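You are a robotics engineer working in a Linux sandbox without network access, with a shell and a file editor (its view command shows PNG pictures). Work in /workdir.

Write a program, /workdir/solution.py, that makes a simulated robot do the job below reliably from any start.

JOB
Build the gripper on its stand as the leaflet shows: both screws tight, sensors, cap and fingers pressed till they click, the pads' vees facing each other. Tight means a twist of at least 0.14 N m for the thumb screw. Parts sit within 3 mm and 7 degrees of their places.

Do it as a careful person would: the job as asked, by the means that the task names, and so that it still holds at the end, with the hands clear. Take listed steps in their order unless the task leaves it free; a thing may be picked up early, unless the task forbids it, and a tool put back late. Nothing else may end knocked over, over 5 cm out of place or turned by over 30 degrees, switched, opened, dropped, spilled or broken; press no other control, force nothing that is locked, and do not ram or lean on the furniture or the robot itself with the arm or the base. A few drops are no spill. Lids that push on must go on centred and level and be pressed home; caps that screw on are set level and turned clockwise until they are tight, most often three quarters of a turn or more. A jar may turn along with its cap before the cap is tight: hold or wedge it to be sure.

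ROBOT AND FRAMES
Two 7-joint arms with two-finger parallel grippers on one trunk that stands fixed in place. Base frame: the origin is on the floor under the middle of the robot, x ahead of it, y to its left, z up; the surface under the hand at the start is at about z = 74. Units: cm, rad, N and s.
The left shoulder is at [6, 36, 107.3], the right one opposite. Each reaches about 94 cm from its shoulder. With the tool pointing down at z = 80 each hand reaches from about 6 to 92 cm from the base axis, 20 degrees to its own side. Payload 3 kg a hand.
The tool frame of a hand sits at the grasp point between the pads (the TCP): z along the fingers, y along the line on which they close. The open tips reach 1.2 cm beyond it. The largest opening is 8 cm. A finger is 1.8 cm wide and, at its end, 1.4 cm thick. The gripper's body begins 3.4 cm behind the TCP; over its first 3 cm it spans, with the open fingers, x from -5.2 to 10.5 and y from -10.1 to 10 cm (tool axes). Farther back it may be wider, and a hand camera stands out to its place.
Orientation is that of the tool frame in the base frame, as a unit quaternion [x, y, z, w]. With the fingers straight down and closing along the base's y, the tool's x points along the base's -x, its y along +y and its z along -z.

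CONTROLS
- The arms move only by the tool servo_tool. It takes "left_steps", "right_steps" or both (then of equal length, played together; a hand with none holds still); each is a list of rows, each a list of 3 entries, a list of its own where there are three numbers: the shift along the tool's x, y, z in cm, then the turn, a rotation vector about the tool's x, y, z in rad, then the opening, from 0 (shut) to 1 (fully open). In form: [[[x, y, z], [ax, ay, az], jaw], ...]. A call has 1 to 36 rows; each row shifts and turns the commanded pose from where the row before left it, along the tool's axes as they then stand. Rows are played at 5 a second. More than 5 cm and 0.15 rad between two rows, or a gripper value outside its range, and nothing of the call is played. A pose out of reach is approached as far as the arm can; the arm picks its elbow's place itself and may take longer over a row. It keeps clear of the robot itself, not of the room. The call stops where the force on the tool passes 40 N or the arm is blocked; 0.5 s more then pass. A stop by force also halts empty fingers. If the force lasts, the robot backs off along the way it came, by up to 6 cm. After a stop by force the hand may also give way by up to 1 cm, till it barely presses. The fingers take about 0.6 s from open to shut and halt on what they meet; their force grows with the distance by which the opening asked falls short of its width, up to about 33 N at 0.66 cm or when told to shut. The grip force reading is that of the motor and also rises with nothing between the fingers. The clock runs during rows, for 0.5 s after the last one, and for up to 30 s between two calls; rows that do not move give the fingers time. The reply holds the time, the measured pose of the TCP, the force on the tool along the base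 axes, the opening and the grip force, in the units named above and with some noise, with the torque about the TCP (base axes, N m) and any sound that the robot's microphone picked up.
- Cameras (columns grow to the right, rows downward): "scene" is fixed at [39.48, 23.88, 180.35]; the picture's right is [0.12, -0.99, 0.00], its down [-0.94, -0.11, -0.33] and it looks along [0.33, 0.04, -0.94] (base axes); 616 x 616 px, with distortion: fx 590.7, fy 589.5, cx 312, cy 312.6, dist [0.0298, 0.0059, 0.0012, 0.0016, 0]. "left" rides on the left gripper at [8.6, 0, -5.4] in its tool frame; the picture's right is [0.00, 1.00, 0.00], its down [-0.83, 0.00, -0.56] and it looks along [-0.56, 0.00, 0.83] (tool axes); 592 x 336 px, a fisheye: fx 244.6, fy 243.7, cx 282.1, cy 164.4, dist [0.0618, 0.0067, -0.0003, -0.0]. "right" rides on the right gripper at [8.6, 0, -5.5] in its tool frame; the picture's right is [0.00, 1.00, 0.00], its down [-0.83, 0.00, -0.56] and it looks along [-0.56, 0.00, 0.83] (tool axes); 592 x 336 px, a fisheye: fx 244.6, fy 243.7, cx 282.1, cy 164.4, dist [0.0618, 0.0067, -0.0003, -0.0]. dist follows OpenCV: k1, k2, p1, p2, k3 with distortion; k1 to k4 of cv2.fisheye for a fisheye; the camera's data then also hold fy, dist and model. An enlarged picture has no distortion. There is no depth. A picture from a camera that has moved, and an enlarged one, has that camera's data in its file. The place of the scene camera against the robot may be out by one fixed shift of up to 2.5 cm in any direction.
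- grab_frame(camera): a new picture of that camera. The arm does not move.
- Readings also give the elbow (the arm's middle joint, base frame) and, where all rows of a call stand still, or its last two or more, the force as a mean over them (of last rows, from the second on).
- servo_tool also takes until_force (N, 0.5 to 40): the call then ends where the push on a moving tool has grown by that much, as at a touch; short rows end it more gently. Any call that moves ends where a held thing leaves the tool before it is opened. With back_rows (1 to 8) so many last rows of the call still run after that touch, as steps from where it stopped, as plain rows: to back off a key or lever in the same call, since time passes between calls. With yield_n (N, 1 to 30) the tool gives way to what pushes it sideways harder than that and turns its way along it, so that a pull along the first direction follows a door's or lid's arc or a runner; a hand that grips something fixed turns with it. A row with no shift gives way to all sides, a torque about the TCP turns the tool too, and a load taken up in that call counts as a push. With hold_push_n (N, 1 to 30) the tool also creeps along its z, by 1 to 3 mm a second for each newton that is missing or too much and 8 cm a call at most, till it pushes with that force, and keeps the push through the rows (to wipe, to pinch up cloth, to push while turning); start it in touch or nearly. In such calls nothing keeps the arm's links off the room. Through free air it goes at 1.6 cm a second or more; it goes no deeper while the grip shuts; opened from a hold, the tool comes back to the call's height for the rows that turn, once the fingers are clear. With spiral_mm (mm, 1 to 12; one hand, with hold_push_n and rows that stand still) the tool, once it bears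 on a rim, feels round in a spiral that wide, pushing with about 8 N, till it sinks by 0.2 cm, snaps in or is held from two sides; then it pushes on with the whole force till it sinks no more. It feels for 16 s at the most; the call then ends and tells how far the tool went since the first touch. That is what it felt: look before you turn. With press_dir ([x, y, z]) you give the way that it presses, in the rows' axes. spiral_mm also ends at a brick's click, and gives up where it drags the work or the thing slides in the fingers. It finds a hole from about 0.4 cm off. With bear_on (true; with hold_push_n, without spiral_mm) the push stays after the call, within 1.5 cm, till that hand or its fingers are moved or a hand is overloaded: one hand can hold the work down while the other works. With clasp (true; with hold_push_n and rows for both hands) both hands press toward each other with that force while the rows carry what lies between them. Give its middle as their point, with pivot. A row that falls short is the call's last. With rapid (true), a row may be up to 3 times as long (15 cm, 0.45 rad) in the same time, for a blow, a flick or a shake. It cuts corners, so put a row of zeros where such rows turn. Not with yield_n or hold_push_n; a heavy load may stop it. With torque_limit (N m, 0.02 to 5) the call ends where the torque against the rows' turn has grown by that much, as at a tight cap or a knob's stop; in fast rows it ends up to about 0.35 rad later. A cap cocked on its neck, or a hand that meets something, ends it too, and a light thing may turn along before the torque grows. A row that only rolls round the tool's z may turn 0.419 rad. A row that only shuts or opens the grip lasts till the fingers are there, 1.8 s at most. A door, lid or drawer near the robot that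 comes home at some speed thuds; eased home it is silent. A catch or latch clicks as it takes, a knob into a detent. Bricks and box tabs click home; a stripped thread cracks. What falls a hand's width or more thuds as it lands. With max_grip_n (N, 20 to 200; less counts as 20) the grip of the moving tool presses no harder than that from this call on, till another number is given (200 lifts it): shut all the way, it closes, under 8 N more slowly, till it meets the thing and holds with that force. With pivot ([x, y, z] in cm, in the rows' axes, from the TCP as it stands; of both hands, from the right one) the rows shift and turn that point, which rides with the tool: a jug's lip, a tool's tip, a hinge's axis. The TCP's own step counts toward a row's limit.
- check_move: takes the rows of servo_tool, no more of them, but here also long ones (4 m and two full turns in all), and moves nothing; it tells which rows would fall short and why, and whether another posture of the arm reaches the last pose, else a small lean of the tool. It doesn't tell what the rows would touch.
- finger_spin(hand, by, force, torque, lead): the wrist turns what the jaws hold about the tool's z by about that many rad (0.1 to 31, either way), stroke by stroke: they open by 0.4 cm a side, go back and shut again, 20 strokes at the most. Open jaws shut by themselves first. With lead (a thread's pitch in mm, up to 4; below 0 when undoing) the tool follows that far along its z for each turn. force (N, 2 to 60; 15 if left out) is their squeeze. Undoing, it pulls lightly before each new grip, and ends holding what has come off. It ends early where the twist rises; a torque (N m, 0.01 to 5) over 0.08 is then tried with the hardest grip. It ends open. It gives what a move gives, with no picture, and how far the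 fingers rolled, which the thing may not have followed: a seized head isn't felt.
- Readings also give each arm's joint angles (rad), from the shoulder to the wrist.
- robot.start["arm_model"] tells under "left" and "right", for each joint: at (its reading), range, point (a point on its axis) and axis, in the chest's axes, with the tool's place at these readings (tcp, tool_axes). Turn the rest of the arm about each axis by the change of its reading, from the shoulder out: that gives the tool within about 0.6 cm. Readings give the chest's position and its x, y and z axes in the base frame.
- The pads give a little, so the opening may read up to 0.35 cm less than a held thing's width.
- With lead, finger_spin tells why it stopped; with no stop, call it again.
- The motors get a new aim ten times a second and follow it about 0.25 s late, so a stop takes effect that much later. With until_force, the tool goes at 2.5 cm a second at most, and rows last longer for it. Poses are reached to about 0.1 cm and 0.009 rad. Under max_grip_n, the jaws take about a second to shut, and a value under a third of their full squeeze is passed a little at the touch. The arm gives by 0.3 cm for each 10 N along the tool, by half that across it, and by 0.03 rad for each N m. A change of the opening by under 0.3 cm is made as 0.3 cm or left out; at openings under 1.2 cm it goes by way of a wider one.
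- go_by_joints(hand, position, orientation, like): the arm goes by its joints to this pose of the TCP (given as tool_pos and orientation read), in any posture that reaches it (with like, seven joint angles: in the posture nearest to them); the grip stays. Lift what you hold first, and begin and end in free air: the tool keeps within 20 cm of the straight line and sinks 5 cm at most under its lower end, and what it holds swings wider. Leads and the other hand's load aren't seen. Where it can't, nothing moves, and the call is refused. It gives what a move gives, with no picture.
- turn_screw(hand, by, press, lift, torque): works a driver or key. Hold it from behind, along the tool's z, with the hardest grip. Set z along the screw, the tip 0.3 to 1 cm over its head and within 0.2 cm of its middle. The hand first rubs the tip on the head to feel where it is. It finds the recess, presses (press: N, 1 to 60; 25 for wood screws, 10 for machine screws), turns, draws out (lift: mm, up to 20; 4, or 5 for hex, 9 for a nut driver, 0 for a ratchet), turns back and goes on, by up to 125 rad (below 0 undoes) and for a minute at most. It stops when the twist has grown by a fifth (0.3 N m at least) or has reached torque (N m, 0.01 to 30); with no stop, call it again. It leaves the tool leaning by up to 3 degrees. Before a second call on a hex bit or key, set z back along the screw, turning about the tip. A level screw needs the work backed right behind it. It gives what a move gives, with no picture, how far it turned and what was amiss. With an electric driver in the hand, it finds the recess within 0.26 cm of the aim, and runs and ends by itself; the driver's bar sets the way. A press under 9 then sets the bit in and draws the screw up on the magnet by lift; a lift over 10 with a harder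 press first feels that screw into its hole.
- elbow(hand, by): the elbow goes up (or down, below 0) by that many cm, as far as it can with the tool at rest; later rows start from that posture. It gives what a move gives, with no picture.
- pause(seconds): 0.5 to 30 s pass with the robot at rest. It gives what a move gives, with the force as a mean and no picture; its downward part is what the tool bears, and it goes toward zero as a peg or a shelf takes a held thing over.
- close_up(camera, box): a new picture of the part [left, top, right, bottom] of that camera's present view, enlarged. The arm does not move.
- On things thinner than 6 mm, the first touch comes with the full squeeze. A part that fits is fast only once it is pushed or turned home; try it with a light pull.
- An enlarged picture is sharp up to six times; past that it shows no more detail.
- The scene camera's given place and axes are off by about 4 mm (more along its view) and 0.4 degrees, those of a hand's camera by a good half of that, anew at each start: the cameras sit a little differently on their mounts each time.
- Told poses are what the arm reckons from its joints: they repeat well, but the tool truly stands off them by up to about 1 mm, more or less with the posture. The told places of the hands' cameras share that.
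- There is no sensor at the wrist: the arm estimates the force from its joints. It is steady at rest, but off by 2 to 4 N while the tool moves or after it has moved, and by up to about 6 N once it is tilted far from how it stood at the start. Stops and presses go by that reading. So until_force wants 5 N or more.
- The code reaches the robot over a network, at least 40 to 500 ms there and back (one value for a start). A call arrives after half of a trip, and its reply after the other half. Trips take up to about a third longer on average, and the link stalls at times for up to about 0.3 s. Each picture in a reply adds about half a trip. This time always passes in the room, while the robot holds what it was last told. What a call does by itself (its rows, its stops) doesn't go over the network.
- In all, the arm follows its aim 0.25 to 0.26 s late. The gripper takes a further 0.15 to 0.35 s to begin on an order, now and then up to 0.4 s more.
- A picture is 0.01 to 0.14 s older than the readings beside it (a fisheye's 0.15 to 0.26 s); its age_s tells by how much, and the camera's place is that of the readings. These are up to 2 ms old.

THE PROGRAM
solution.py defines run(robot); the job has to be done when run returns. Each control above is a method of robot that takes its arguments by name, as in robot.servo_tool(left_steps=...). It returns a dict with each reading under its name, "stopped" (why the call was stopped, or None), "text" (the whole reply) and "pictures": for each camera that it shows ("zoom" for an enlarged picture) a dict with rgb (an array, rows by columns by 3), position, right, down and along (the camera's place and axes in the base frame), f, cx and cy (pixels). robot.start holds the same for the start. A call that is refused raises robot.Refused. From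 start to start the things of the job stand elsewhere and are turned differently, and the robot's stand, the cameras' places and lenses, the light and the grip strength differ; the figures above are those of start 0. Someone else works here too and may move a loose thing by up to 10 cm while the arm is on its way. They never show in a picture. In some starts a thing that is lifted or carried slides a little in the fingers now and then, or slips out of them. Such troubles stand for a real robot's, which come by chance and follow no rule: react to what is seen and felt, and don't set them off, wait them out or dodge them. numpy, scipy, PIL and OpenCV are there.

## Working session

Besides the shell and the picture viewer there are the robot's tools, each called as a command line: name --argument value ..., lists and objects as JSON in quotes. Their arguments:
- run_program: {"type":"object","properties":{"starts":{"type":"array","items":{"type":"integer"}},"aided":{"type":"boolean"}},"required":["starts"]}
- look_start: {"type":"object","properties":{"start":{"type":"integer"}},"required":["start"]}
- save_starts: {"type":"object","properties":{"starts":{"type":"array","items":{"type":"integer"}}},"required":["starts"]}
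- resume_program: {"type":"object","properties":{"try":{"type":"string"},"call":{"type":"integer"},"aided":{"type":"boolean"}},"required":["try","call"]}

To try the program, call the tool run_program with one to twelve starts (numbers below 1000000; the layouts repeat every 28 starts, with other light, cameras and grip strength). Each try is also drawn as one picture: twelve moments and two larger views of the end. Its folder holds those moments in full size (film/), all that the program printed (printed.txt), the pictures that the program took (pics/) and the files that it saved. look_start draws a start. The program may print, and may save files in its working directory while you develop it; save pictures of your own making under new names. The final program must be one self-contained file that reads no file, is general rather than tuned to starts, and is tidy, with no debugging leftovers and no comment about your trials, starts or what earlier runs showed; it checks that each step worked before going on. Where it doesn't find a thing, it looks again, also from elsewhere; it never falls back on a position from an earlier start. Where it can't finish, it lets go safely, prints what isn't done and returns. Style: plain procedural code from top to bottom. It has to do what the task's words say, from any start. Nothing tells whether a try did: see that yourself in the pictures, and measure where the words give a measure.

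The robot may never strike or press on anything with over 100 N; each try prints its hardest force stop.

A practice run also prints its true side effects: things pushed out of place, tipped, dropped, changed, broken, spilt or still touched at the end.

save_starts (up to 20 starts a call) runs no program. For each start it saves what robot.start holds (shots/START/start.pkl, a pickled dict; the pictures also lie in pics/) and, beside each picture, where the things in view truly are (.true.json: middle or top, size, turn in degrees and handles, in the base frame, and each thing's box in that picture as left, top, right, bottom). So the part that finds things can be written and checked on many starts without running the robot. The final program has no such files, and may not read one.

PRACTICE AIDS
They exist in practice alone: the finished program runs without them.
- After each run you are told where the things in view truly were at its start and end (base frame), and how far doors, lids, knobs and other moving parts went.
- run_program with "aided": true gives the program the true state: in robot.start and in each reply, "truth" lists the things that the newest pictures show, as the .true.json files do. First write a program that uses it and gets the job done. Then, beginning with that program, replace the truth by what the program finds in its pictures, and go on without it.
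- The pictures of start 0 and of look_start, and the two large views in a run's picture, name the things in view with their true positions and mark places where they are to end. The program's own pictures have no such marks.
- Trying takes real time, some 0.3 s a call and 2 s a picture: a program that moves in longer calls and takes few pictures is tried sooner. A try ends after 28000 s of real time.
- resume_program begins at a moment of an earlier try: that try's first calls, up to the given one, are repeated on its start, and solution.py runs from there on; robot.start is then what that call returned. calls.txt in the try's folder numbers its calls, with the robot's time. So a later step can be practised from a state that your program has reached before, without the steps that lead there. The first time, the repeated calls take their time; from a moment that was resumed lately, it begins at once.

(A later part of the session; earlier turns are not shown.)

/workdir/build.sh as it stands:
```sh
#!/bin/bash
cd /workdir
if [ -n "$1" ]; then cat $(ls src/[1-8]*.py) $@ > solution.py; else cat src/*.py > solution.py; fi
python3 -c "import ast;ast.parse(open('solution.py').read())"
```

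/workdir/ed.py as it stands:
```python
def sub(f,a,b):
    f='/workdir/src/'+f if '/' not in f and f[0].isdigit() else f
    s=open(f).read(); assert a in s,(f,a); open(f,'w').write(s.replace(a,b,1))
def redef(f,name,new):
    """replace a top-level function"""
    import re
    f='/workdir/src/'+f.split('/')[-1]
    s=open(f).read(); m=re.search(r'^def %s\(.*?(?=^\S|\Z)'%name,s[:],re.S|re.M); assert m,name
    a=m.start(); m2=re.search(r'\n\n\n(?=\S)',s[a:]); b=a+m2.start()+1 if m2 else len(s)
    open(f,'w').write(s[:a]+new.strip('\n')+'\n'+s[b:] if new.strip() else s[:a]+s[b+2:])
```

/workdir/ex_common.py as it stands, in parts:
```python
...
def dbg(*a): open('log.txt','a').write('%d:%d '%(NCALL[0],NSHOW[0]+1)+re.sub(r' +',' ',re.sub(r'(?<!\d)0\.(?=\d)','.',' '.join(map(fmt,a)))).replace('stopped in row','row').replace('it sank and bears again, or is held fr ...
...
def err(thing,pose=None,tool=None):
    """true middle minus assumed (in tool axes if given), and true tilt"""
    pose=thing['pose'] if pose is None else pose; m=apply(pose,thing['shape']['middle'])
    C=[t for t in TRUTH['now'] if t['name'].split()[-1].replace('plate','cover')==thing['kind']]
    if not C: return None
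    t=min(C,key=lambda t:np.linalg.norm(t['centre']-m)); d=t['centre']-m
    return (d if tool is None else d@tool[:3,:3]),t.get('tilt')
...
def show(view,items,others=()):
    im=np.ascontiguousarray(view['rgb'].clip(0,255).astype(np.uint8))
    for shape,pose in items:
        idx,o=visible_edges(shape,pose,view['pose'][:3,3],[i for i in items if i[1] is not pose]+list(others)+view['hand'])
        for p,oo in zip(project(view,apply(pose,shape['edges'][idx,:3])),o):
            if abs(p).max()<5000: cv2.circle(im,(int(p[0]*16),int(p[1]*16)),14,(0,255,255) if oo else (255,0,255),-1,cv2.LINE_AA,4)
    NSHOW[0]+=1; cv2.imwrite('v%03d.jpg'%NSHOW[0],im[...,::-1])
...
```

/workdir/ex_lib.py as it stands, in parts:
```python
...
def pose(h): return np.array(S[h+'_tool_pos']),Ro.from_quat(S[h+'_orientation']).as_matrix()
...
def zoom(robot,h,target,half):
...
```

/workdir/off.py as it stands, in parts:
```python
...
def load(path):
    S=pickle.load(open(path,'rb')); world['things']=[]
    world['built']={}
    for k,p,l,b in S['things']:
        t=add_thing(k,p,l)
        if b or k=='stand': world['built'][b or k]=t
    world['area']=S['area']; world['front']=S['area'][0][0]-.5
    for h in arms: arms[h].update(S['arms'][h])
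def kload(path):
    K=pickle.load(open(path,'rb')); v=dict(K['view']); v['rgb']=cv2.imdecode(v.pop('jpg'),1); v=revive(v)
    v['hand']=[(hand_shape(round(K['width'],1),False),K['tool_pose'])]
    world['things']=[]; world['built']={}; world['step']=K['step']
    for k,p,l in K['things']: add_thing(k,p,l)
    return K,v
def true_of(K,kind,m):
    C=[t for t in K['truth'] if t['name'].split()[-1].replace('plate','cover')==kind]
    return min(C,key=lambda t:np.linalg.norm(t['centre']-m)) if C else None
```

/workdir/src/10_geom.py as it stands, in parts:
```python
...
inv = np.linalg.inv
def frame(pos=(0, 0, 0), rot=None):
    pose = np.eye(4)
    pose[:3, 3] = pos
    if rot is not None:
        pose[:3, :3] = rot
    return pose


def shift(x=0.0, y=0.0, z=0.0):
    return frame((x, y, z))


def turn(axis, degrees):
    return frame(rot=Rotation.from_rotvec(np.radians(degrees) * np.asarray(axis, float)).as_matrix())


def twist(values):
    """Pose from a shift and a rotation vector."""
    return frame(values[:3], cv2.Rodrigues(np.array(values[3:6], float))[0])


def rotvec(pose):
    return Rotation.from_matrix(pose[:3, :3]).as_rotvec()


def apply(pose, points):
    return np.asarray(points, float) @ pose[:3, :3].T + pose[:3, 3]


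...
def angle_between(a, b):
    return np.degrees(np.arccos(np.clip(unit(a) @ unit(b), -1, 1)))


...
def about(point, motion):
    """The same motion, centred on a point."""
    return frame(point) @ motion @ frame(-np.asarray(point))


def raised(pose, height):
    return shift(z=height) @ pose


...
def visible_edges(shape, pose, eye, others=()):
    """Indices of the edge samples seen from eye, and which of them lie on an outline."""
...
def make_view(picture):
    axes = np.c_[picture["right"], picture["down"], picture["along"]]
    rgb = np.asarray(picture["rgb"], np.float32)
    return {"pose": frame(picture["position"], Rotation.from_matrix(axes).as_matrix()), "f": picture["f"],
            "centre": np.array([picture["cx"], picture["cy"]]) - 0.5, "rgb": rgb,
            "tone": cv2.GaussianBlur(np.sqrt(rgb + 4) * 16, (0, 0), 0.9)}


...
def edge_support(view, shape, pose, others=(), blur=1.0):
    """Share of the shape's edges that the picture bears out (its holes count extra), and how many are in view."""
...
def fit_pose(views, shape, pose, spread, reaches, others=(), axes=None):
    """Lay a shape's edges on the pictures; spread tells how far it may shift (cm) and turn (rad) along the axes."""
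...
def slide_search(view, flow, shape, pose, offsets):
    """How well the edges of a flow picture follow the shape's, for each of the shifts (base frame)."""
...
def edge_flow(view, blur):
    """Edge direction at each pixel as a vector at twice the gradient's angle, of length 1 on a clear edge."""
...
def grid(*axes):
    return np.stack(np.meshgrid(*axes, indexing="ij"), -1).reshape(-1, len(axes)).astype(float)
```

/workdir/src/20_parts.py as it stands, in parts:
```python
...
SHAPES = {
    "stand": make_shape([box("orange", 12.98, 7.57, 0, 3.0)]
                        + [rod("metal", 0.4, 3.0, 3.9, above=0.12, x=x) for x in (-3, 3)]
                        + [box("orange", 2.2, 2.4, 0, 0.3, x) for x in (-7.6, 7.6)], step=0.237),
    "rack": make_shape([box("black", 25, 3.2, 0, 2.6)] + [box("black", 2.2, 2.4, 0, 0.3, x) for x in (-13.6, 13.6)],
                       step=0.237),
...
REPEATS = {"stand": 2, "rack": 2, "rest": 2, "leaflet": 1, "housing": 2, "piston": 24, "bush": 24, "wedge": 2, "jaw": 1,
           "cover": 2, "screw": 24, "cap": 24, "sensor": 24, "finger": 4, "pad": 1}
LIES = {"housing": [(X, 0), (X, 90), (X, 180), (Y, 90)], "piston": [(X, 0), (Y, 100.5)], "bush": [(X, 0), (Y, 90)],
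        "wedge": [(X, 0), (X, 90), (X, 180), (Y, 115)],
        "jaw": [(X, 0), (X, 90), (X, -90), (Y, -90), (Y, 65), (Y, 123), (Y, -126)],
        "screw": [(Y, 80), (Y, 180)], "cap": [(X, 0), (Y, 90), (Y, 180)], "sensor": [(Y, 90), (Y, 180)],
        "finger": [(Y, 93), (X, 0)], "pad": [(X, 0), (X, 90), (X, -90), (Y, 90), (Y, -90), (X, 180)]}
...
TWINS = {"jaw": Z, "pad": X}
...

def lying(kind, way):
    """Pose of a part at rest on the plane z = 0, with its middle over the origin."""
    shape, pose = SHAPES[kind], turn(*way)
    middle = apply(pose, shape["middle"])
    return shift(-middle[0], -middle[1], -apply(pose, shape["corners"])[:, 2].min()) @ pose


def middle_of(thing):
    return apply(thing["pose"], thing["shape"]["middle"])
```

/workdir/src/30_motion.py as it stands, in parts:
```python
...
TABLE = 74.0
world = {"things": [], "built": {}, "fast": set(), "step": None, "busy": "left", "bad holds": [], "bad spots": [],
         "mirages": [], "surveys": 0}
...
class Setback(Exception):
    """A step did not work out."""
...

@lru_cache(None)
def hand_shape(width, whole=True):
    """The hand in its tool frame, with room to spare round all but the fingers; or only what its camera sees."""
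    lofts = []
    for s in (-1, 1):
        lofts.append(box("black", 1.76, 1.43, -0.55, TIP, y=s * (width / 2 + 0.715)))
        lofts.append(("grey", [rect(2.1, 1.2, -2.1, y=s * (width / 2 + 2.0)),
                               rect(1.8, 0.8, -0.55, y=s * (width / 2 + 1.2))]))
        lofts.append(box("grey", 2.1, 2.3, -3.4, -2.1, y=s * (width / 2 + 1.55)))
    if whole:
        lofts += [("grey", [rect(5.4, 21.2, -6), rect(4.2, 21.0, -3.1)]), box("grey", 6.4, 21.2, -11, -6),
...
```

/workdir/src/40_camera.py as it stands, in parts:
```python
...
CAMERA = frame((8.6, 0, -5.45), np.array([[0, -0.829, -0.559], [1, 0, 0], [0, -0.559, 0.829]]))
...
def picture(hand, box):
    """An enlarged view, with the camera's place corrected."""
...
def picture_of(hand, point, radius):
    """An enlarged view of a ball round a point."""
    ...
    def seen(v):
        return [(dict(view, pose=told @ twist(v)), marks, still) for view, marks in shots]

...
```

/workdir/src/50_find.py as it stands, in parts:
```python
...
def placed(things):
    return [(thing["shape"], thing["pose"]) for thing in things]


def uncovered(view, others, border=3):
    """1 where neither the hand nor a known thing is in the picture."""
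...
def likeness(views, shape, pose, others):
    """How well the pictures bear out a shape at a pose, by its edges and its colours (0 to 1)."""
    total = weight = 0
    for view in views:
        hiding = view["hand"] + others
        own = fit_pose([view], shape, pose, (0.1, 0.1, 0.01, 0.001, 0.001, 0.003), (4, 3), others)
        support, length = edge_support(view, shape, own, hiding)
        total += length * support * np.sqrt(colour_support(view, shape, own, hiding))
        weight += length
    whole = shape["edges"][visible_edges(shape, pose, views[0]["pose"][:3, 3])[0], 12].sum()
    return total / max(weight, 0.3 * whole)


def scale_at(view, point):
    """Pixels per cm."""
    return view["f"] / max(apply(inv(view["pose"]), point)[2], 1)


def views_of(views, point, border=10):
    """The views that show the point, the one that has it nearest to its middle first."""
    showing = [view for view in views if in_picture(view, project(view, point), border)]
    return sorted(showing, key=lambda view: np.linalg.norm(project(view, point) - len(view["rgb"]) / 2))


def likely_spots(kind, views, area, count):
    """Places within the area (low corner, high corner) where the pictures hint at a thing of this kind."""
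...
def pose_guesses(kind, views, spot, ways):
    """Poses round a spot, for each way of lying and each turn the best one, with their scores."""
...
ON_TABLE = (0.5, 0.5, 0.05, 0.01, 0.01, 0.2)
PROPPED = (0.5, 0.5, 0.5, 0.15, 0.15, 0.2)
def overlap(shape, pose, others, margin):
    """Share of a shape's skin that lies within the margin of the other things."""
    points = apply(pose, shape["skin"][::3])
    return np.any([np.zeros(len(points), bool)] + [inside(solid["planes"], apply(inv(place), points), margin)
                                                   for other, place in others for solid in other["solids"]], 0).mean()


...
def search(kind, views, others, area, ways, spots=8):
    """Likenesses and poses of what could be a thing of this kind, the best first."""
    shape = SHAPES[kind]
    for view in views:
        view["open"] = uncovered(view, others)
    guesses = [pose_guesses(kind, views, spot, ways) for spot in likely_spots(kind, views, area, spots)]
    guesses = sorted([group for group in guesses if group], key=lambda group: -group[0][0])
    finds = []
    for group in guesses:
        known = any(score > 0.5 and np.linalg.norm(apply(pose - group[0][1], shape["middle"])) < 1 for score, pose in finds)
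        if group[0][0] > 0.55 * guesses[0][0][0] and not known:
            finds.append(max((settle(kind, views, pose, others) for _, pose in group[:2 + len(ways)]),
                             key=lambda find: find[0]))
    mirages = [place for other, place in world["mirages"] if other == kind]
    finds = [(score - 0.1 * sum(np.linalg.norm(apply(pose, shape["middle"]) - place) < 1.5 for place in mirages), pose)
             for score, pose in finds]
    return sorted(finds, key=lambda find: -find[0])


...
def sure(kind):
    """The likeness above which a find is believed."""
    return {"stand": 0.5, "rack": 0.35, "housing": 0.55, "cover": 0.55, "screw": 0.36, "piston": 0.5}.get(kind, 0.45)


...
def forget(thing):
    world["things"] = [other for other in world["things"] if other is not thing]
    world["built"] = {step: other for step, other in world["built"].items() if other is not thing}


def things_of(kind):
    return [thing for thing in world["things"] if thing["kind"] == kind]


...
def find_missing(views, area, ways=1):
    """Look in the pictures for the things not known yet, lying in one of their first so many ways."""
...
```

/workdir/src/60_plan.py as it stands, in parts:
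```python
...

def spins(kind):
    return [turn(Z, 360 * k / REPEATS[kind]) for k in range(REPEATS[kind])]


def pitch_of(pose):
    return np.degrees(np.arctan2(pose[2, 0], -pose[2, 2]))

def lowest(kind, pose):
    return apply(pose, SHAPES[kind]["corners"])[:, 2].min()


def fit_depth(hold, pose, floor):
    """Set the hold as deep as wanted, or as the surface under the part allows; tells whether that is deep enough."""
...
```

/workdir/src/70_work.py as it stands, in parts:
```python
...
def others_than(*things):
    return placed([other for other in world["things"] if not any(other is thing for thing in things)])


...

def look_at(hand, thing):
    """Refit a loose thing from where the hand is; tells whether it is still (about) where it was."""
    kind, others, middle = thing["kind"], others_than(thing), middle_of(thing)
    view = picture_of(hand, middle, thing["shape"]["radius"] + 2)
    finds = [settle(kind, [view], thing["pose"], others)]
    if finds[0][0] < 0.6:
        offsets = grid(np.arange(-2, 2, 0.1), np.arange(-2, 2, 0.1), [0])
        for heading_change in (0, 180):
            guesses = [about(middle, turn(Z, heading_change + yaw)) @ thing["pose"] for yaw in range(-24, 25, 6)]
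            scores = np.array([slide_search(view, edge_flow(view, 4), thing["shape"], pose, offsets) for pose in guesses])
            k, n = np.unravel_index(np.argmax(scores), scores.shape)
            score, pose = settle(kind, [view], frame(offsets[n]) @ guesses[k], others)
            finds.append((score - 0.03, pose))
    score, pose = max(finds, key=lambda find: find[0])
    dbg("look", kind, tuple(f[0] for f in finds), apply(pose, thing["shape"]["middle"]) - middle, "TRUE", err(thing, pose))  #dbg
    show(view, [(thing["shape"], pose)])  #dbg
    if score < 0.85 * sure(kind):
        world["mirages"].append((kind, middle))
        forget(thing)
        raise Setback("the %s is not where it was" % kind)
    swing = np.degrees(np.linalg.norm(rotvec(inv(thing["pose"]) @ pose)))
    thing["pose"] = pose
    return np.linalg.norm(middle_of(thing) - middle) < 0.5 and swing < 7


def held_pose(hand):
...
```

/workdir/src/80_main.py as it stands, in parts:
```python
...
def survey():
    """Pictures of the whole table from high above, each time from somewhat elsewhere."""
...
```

```bash
cd /workdir && cat > t.py <<'E'
exec(open('off.py').read())
for f in sorted(glob.glob('runs/028_start*/state_*survey.pkl')):
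    load(f); c=things_of('cover')[0]; print(f[9:17],'cover tilt about long, short axis',np.degrees(c['pose'][2,[1,0]]).round(1),'z',round(middle_of(c)[2]-74.25,2))
for f in sorted(glob.glob('runs/030_start26/k_round*')):
    K,v=kload(f); c=things_of('cover')[0]; print(f[-12:],np.degrees(c['pose'][2,[1,0]]).round(1),'z',round(middle_of(c)[2]-74.25,2))
E
python3 t.py; cat > t.py <<'E'
import sys; sys.path.insert(0,'/workdir')
from ed import *
F='src/50_find.py'
redef(F,'settle','''def at_rest(kind, pose):
    """The pose in which a part lies flat on the table, if there is one close to this; else None."""
    shape, up = SHAPES[kind], pose[2, :3]
    ups = [(lying(kind, way) @ spin)[2, :3] for way in LIES.get(kind, [(X, 0)]) for spin in spins(kind)]
    nearest = pose[:3, :3] @ max(ups, key=lambda other: other @ up)
    level = about(apply(pose, shape["middle"]), twist(np.r_[0, 0, 0, np.cross(nearest, Z)])) @ pose
    height = lowest(kind, level) - TABLE
    return raised(level, -height) if angle_between(nearest, Z) < 4 and abs(height) < 0.5 else None


def settle(kind, views, pose, others):
    """Fit a guess to the pictures: flat on the table, or else propped up on something. Gives likeness and pose."""
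    shape, level = SHAPES[kind], at_rest(kind, pose)
    middle = apply(pose, shape["middle"])
    views = views_of(views, middle, -5 * shape["radius"])[:3]
    if not views:
        return 0, pose
    others = [(s, p) for s, p in others if np.linalg.norm(apply(p, s["middle"]) - middle) < s["radius"] + 14]
    first = max((0.25 + 0.04 * shape["radius"]) * scale_at(views[0], middle), 4)
    reaches = (first, 0.6 * first + 1, 0.3 * first + 2, 3)
    fits, starts = [fit_pose(views, shape, pose if level is None else level, ON_TABLE, reaches, others)], []
    if kind in TWINS:
        twin = fits[0] @ about(shape["middle"], turn(TWINS[kind], 180))
        fits = sorted(fits + [fit_pose(views, shape, twin, ON_TABLE, reaches, others)], key=lambda fit: -fit[2, 2])
    if kind == "cover":
        starts = [raised(pose, 1) @ turn(Y, tilt) for tilt in (-10, 0, 10)]
    elif kind in LIES and overlap(shape, fits[0], others, 0.2):
        starts = fits[:1]
    for start in starts:
        propped = fit_pose(views, shape, start, PROPPED, reaches[:1] + reaches, others)
        level = at_rest(kind, propped)
        fits.append(propped if level is None else fit_pose(views, shape, level, ON_TABLE, reaches[2:], others))
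    finds = [(likeness(views, shape, fit, others) - 0.03 * (abs(fit[2, 2] - fits[0][2, 2]) > 1e-3), fit) for fit in fits
             if lowest(kind, fit) > TABLE - 0.3 and overlap(shape, fit, others, -0.2) < 0.25]
    return max(finds, key=lambda find: find[0], default=(0, pose))
''')
L='src/60_plan.py'
sub(L,'''def spins(kind):
    return [turn(Z, 360 * k / REPEATS[kind]) for k in range(REPEATS[kind])]


''','')
sub(L,'''def lowest(kind, pose):
    return apply(pose, SHAPES[kind]["corners"])[:, 2].min()


''','')
P='src/20_parts.py'
sub(P,'''def lying(kind, way):''','''@lru_cache(None)
def spins(kind):
    return [turn(Z, 360 * k / REPEATS[kind]) for k in range(REPEATS[kind])]


def lowest(kind, pose):
    return apply(pose, SHAPES[kind]["corners"])[:, 2].min()


def lying(kind, way):''')
sub(P,'''    shape, pose = SHAPES[kind], turn(*way)
    middle = apply(pose, shape["middle"])
    return shift(-middle[0], -middle[1], -apply(pose, shape["corners"])[:, 2].min()) @ pose
''','''    pose = turn(*way)
    middle = apply(pose, SHAPES[kind]["middle"])
    return shift(-middle[0], -middle[1], -lowest(kind, pose)) @ pose
''')
sub(F,'''    ups = [(lying(kind, way) @ spin)[2, :3] for way in''','''    ups = [(turn(*way) @ spin)[2, :3] for way in''')
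E
python3 t.py; cat det.sh det.py | head -60
```

```text
start17/ cover tilt about long, short axis [-1.7 -0.4] z -0.12
start19/ cover tilt about long, short axis [-0.2 -0.2] z -0.02
start2/s cover tilt about long, short axis [-2.1 -0.4] z -0.11
start21/ cover tilt about long, short axis [0.4 0.3] z -0.05
start22/ cover tilt about long, short axis [-0.6 -0.5] z -0.1
start24/ cover tilt about long, short axis [-0.1 10.3] z 1.07
start25/ cover tilt about long, short axis [-0. -0.] z -0.14
start26/ cover tilt about long, short axis [ 0.8 -0.9] z -0.14
start27/ cover tilt about long, short axis [2.3 0.7] z -0.12
nd_170_1.pkl [ 0.8 -0. ] z -0.14
nd_170_2.pkl [ 0.8 -0. ] z -0.14
nd_176_3.pkl [-1.  1.] z -0.14
nd_185_5.pkl [ 0.8 -0.4] z -0.19
nd_195_6.pkl [ 1.4 -0.2] z -0.07
nd_195_7.pkl [ 1.4 -0.2] z -0.07
export OMP_NUM_THREADS=1 OPENBLAS_NUM_THREADS=1
python3 det.py 31 41 29 38 39 > /tmp/a & python3 det.py 44 52 45 50 55 > /tmp/b; wait; cat /tmp/a /tmp/b | sed 's/0\././g'
from off import *
def load(f):
    D=pickle.load(open(f,'rb'))
    for k in D:
        D[k]=[revive(v) for v in D[k]]
        for v in D[k]:
            v['hand']=[(hand_shape(8.0,False),v['tool'])] if 'tool' in v else []; v['table']=table_colour(v)
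    return D
if __name__=='__main__':
  for n in map(int,sys.argv[1:]):
    D=load('runs/014_start%d/D.pkl'%n); V=D['survey']; T=truth(n%28); t0=time.time()
    fe=find_front_edge(V); world['things']=[]; world['area']=((fe+1,-55),(94,66))
    find_missing(V,D['wide'],world['area']); things=world['things']; P=things_of('leaflet')[0]['pose']
    line='leaf %s %.0f n=%d'%(P[:2,3].round(),heading(P[:3,0]),len(things))
    for t in T:
        e=min([np.linalg.norm(middle_of(q)-t['centre']) for q in things if q['kind'] in t['name']],default=99)
        if e>.45: line+=' %s ERR %.1f'%(t['name'],e)
    print(n,'%.0fs'%(time.time()-t0),line)
    pickle.dump([(t['kind'],t['pose']) for t in things],open('runs/014_start%d/things.pkl'%n,'wb'))
```

```bash
cd /workdir && ./build.sh ex_common.py && cat > t.py <<'E'
exec(open('off.py').read())
# re-detect on saved look-round pictures
import itertools
for run,calls in (('028_start22',['108','132']),('030_start26',['170','195']),('028_start19',['145'])):
  for c in calls:
    V=[]
    for f in sorted(glob.glob('runs/%s/k_round_%s_*'%(run,c))): K,v=kload(f); V.append(v)
    kind='jaw' if '22' in run else 'cover'
    T=min([t for t in things_of(kind) if t['loose']],key=lambda t:np.linalg.norm(middle_of(t)[:2]-K['pose'][:2])); forget(T)
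    world['area']=np.array([50,-60]),np.array([95,80]); t0=time.time()
    find_missing(V,(K['pose'][:2]-16,K['pose'][:2]+16),9); T=world['things'][-1]; tr=true_of(K,kind,middle_of(T))
    print(run,c,T['kind'],tr['centre']-middle_of(T),tr['tilt'],round(angle_between(T['pose'][:3,2],Z),1),round(time.time()-t0))
E
python3 t.py
```

```text
028_start22 108 jaw [-1.21  0.43  0.49] 65 125.6 5
028_start22 132 jaw [ 0.02 -0.01 -0.03] 65 65.0 6
030_start26 170 cover [-0.01  0.01  0.01] 0 0.3 2
030_start26 195 cover [ 0.01 -0.01  0.01] 0 0.6 1
028_start19 145 cover [ 0.16  0.04 -0.08] 0 0.8 2
```

```bash
cd /workdir && cat > t.py <<'E'
exec(open('off.py').read())
V=[]
for f in sorted(glob.glob('runs/028_start22/k_round_108_*')): K,v=kload(f); V.append(v)
kind='jaw'
T=min([t for t in things_of(kind) if t['loose']],key=lambda t:np.linalg.norm(middle_of(t)[:2]-K['pose'][:2])); forget(T)
O=placed(world['things']); tr=true_of(K,kind,middle_of(T))
for v in V: v['open']=uncovered(v,O)
print(likely_spots(kind,V,(K['pose'][:2]-16,K['pose'][:2]+16),8)[:3],tr['centre'])
G=pose_guesses(kind,V,likely_spots(kind,V,(K['pose'][:2]-16,K['pose'][:2]+16),8)[0],LIES[kind])
ims=[]
for i,(s,p) in enumerate(G[:24]):
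    sc,q=settle(kind,V,p,O); print(i,round(s,2),round(angle_between(p[:3,2],Z)),round(sc,2),round(angle_between(q[:3,2],Z)),(tr['centre']-apply(q,SHAPES[kind]['middle'])))
E
python3 t.py
```

```text
[array([ 81.22, -25.17,  74.  ]), array([ 79.62, -23.57,  74.  ]), array([ 82.82, -23.57,  74.  ])] [80.3, -25.0, 75.8]
0 0.57 123 0.65 123 [-1.26  0.47  0.43]
1 0.57 126 0.69 126 [-1.22  0.43  0.49]
2 0.57 123 0.65 123 [-1.26  0.47  0.43]
3 0.51 126 0.69 126 [-1.21  0.43  0.49]
4 0.51 65 0.63 65 [ 0.05 -0.08 -0.04]
5 0.51 65 0.64 65 [ 0.05 -0.08 -0.04]
6 0.47 126 0.69 126 [-1.21  0.43  0.49]
7 0.44 123 0.65 123 [-1.26  0.47  0.43]
8 0.4 90 0.36 90 [-0.43  0.13 -0.04]
9 0.39 123 0.35 123 [-0.65  0.37  0.42]
10 0.39 123 0.32 123 [-1.19 -0.05  0.42]
11 0.38 90 0.36 90 [-0.43  0.13 -0.04]
12 0.38 123 0.65 123 [-1.26  0.47  0.43]
13 0.37 126 0.69 126 [-1.21  0.43  0.49]
14 0.37 90 0.36 90 [-0.43  0.13 -0.04]
15 0.36 0 0.32 5 [-0.5   0.21 -0.66]
16 0.36 126 0.35 126 [-0.72  0.37  0.47]
17 0.36 123 0.33 123 [-0.63  0.19  0.42]
18 0.35 90 0.21 90 [-0.56  0.53 -0.03]
19 0.34 65 0.64 65 [ 0.05 -0.08 -0.04]
20 0.34 126 0.69 126 [-1.21  0.43  0.49]
21 0.34 0 0.27 0 [-0.44  0.12  0.15]
22 0.34 123 0.32 123 [-0.63  0.18  0.42]
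23 0.33 0 0.27 0 [-0.44  0.12  0.15]
```

```bash
cd /workdir && cat > t.py <<'E'
exec(open('off.py').read())
V=[]
for f in sorted(glob.glob('runs/028_start22/k_round_108_*')): K,v=kload(f); V.append(v)
kind='jaw'; sh=SHAPES[kind]
T=min([t for t in things_of(kind) if t['loose']],key=lambda t:np.linalg.norm(middle_of(t)[:2]-K['pose'][:2])); forget(T)
O=placed(world['things']); tr=true_of(K,kind,middle_of(T))
S=pickle.load(open(sorted(glob.glob('runs/028_start22/state_*'))[-1],'rb')); mount=S['arms']['right']['mount']
def pic(n):
    J=json.load(open('runs/028_start22/pics/%03d_zoom.json'%n)); J=J.get('camera',J) if isinstance(J.get('camera'),dict) else J
    J['rgb']=np.array(Image.open('runs/028_start22/pics/%03d_zoom.png'%n).convert('RGB')); v=make_view(J); tool=v['pose']@inv(CAMERA); v['pose']=v['pose']@mount
    v.update(hand=[(hand_shape(3.3,False),tool)],table=V[0]['table'],camera='right'); return v
print(sorted(glob.glob('runs/028_start22/pics/1[2-4]*.png')))
for name,W in [('far',V)]+[(n,[pic(n)]) for n in (124,134)]:
    for v in W: v['open']=uncovered(v,O)
    t0=time.time(); G=pose_guesses(kind,W,np.r_[middle_of(T)[:2],TABLE],LIES[kind]); seen=[]
    for i,(s,p) in enumerate(G[:9]):
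        sc,q=settle(kind,W,p,O); e=tr['centre']-apply(q,sh['middle'])
        if any(np.linalg.norm(e-x)<.1 for x in seen): continue
        seen.append(e); print(name,i,round(s,2),round(sc,2),round(angle_between(q[:3,2],Z)),e,[np.round(edge_support(v,sh,q,v['hand']+O),2) for v in W])
    print(time.time()-t0)
E
python3 t.py
```

```text
['runs/028_start22/pics/120_zoom.png', 'runs/028_start22/pics/130_zoom.png', 'runs/028_start22/pics/133_zoom.png', 'runs/028_start22/pics/135_zoom.png', 'runs/028_start22/pics/142_zoom.png', 'runs/028_start22/pics/149_zoom.png']Traceback (most recent call last):
  File "/workdir/t.py", line 13, in <module>
    for name,W in [('far',V)]+[(n,[pic(n)]) for n in (124,134)]:
                                   ~~~^^^
  File "/workdir/t.py", line 9, in pic
    J=json.load(open('runs/028_start22/pics/%03d_zoom.json'%n)); J=J.get('camera',J) if isinstance(J.get('camera'),dict) else J
                ~~~~^^^^^^^^^^^^^^^^^^^^^^^^^^^^^^^^^^^^^^^^^^
FileNotFoundError: [Errno 2] No such file or directory: 'runs/028_start22/pics/124_zoom.json'
```

```bash
cd /workdir && ls runs/028_start22/pics | grep png | tr '\n' ' '; sed -n 118,136p runs/028_start22/calls.txt | tr '\n' ';'; cat runs/028_start22/pics/133_zoom.json | head -c 600
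```

```text
000_left.png 000_right.png 000_scene.png 005_zoom.png 007_zoom.png 008_zoom.png 009_zoom.png 015_zoom.png 017_zoom.png 018_zoom.png 019_zoom.png 022_zoom.png 024_zoom.png 027_zoom.png 032_zoom.png 034_zoom.png 037_zoom.png 040_zoom.png 055_zoom.png 062_zoom.png 068_zoom.png 071_zoom.png 079_zoom.png 085_zoom.png 087_zoom.png 096_zoom.png 101_zoom.png 104_zoom.png 111_zoom.png 116_zoom.png 120_zoom.png 130_zoom.png 133_zoom.png 135_zoom.png 142_zoom.png 149_zoom.png 151_zoom.png 158_zoom.png 160_zoom.png 163_zoom.png 168_zoom.png 171_zoom.png 174_zoom.png 179_zoom.png 181_zoom.png 184_zoom.png 186_zoom.png 188_zoom.png 191_zoom.png 193_zoom.png 195_zoom.png 200_zoom.png 202_zoom.png 205_zoom.png 207_zoom.png 209_zoom.png 212_zoom.png 214_zoom.png 216_zoom.png 219_zoom.png 223_zoom.png 225_zoom.png 227_zoom.png 230_zoom.png 232_zoom.png 235_zoom.png 237_zoom.png 239_zoom.png 244_zoom.png 246_zoom.png 248_zoom.png 251_zoom.png 253_zoom.png 256_zoom.png 258_zoom.png 260_zoom.png 265_zoom.png 267_zoom.png 269_zoom.png 271_zoom.png 273_zoom.png 277_zoom.png 279_zoom.png 281_zoom.png 285_zoom.png 287_zoom.png 290_zoom.png 292_zoom.png 294_zoom.png 297_zoom.png 299_zoom.png 301_zoom.png 118 270.8 s servo_tool;119 276.4 s servo_tool;120 277.9 s servo_tool;121 279.2 s servo_tool;122 279.3 s close_up;123 282.9 s servo_tool;124 283.1 s close_up;125 284.6 s servo_tool;126 286.1 s servo_tool;127 287.4 s servo_tool;128 289.3 s servo_tool;129 295.6 s servo_tool;130 295.8 s close_up;131 300.1 s servo_tool;132 300.3 s close_up;133 311.3 s servo_tool;134 311.5 s close_up;135 313.3 s servo_tool;136 315.2 s servo_tool;{"position": [72.88, -30.4, 100.66], "right": [-0.7096, 0.7046, 0.0007], "down": [0.6153, 0.6191, 0.488], "along": [0.3434, 0.3467, -0.8729], "f": 526.1, "cx": 294.7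, "cy": 442.2, "age_s": 0.183}
```

```bash
cd /workdir && python3 - <<'E'
import re
calls=[l.split() for l in open('runs/028_start22/calls.txt') if 'close_up' in l]
import glob
P=sorted(glob.glob('runs/028_start22/pics/*zoom.png'))
M={int(c[0]):int(p[-12:-9]) for c,p in zip(calls,P)}; print(M[124],M[134])
s=open('t.py').read().replace('(124,134)','(%d,%d)'%(M[124],M[134])).replace("print(sorted(glob","0 and print(sorted(glob"); open('t.py','w').write(s)
E
python3 t.py
```

```text
151 163
far 0 0.6 0.69 126 [-1.21  0.43  0.49] [array([  0.65, 127.08]), array([  0.74, 137.74])]
far 3 0.54 0.53 126 [-1.69  0.52  0.48] [array([  0.46, 129.12]), array([  0.58, 141.9 ])]
far 4 0.53 0.63 65 [ 0.05 -0.07 -0.04] [array([  0.69, 208.78]), array([  0.6 , 231.83])]
far 8 0.42 0.35 123 [-0.61  0.37  0.42] [array([  0.2 , 147.46]), array([  0.51, 175.17])]
1.1038801670074463
151 0 0.74 0.44 123 [-1.32  0.29  0.44] [array([  0.44, 114.45])]
151 1 0.71 0.43 126 [-1.73  0.48  0.49] [array([  0.42, 114.45])]
151 2 0.69 0.41 123 [-1.29  0.39  0.45] [array([  0.41, 114.45])]
151 3 0.68 0.75 65 [-0.12 -0.06  0.06] [array([  0.75, 208.63])]
151 5 0.59 0.39 90 [-0.5  -0.05 -0.03] [array([  0.39, 208.56])]
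0.6094355583190918
163 0 0.67 0.73 65 [0.17 0.02 0.06] [array([  0.76, 205.86])]
163 3 0.44 0.26 90 [0.21 0.35 0.57] [array([  0.27, 183.89])]
163 4 0.42 0.35 126 [-1.24  0.21  0.48] [array([  0.36, 176.54])]
163 5 0.42 0.21 123 [-0.52  1.08  0.42] [array([  0.23, 106.88])]
163 8 0.39 0.18 0 [-1.26  0.92  0.15] [array([  0.24, 201.86])]
0.6469240188598633
```

```bash
cd /workdir && cat > t.py <<'E'
import sys; sys.path.insert(0,'/workdir')
from ed import *
F,W='src/50_find.py','src/70_work.py'
sub(F,'''    whole = shape["edges"][visible_edges(shape, pose, views[0]["pose"][:3, 3])[0], 12].sum()
    return total / max(weight, 0.3 * whole)
''','''    return total / max(weight, 0.3 * edge_length(views[0], shape, pose))


def edge_length(view, shape, pose):
    return shape["edges"][visible_edges(shape, pose, view["pose"][:3, 3])[0], 12].sum()


def best_find(view, shape, finds):
    """Of several (likeness, pose) for one thing, the one that explains the most of the picture."""
    return max(finds, key=lambda find: (find[0] - 0.25) * np.sqrt(edge_length(view, shape, find[1])))
''')
sub(F,'''            finds.append(max((settle(kind, views, pose, others) for _, pose in group[:2 + len(ways)]),
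                             key=lambda find: find[0]))
''','''            fits = [settle(kind, views, pose, others) for _, pose in group[:2 + len(ways)]]
            finds.append(best_find(views[0], shape, fits))
''')
redef(W,'look_at','''def look_at(hand, thing):
    """Refit a loose thing from where the hand is; tells whether it is still (about) where it was."""
    kind, shape, others, middle = thing["kind"], thing["shape"], others_than(thing), middle_of(thing)
    view = picture_of(hand, middle, shape["radius"] + 2)
    finds = [settle(kind, [view], thing["pose"], others)]
    if finds[0][0] < 0.65:
        offsets, view["open"] = grid(np.arange(-2, 2, 0.1), np.arange(-2, 2, 0.1), [0]), uncovered(view, others)
        turned = [about(middle, turn(Z, yaw)) @ thing["pose"] for yaw in range(-24, 25, 6)]
        scores = np.array([slide_search(view, edge_flow(view, 4), shape, pose, offsets) for pose in turned])
        k, n = np.unravel_index(np.argmax(scores), scores.shape)
        guesses = [pose for _, pose in pose_guesses(kind, [view], np.r_[middle[:2], TABLE], LIES.get(kind, []))[:7]]
        for guess in [frame(offsets[n]) @ turned[k]] + guesses:
            score, pose = settle(kind, [view], guess, others)
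            finds.append((score - 0.04, pose))
    score, pose = best_find(view, shape, finds)
    dbg("look", kind, (finds[0][0], score), apply(pose, shape["middle"]) - middle, "TRUE", err(thing, pose))  #dbg
    show(view, [(shape, pose)])  #dbg
    if score < 0.85 * sure(kind):
        world["mirages"].append((kind, middle))
        forget(thing)
        raise Setback("the %s is not where it was" % kind)
    swing = np.degrees(np.linalg.norm(rotvec(inv(thing["pose"]) @ pose)))
    thing["pose"] = pose
    return np.linalg.norm(middle_of(thing) - middle) < 0.5 and swing < 7
''')
E
python3 t.py && ./build.sh ex_common.py; grep -h " look " runs/028_start*/log.txt | awk '{gsub(/[()]/,""); k=$3; n[k]++; s[k]+=$4; if($4<0.65) l[k]++} END{for(k in n) print k,n[k],s[k]/n[k],l[k]}'
```

```text
wedge 13 0.953846 
finger 24 0.814583 1
cap 6 0.886667 
pad 12 0.920833 
jaw 28 0.726786 4
piston 9 0.623333 6
bush 12 0.878333 
sensor 18 0.695 1
cover 8 0.8875 
screw 21 0.440476 21
housing 9 0.79 
```

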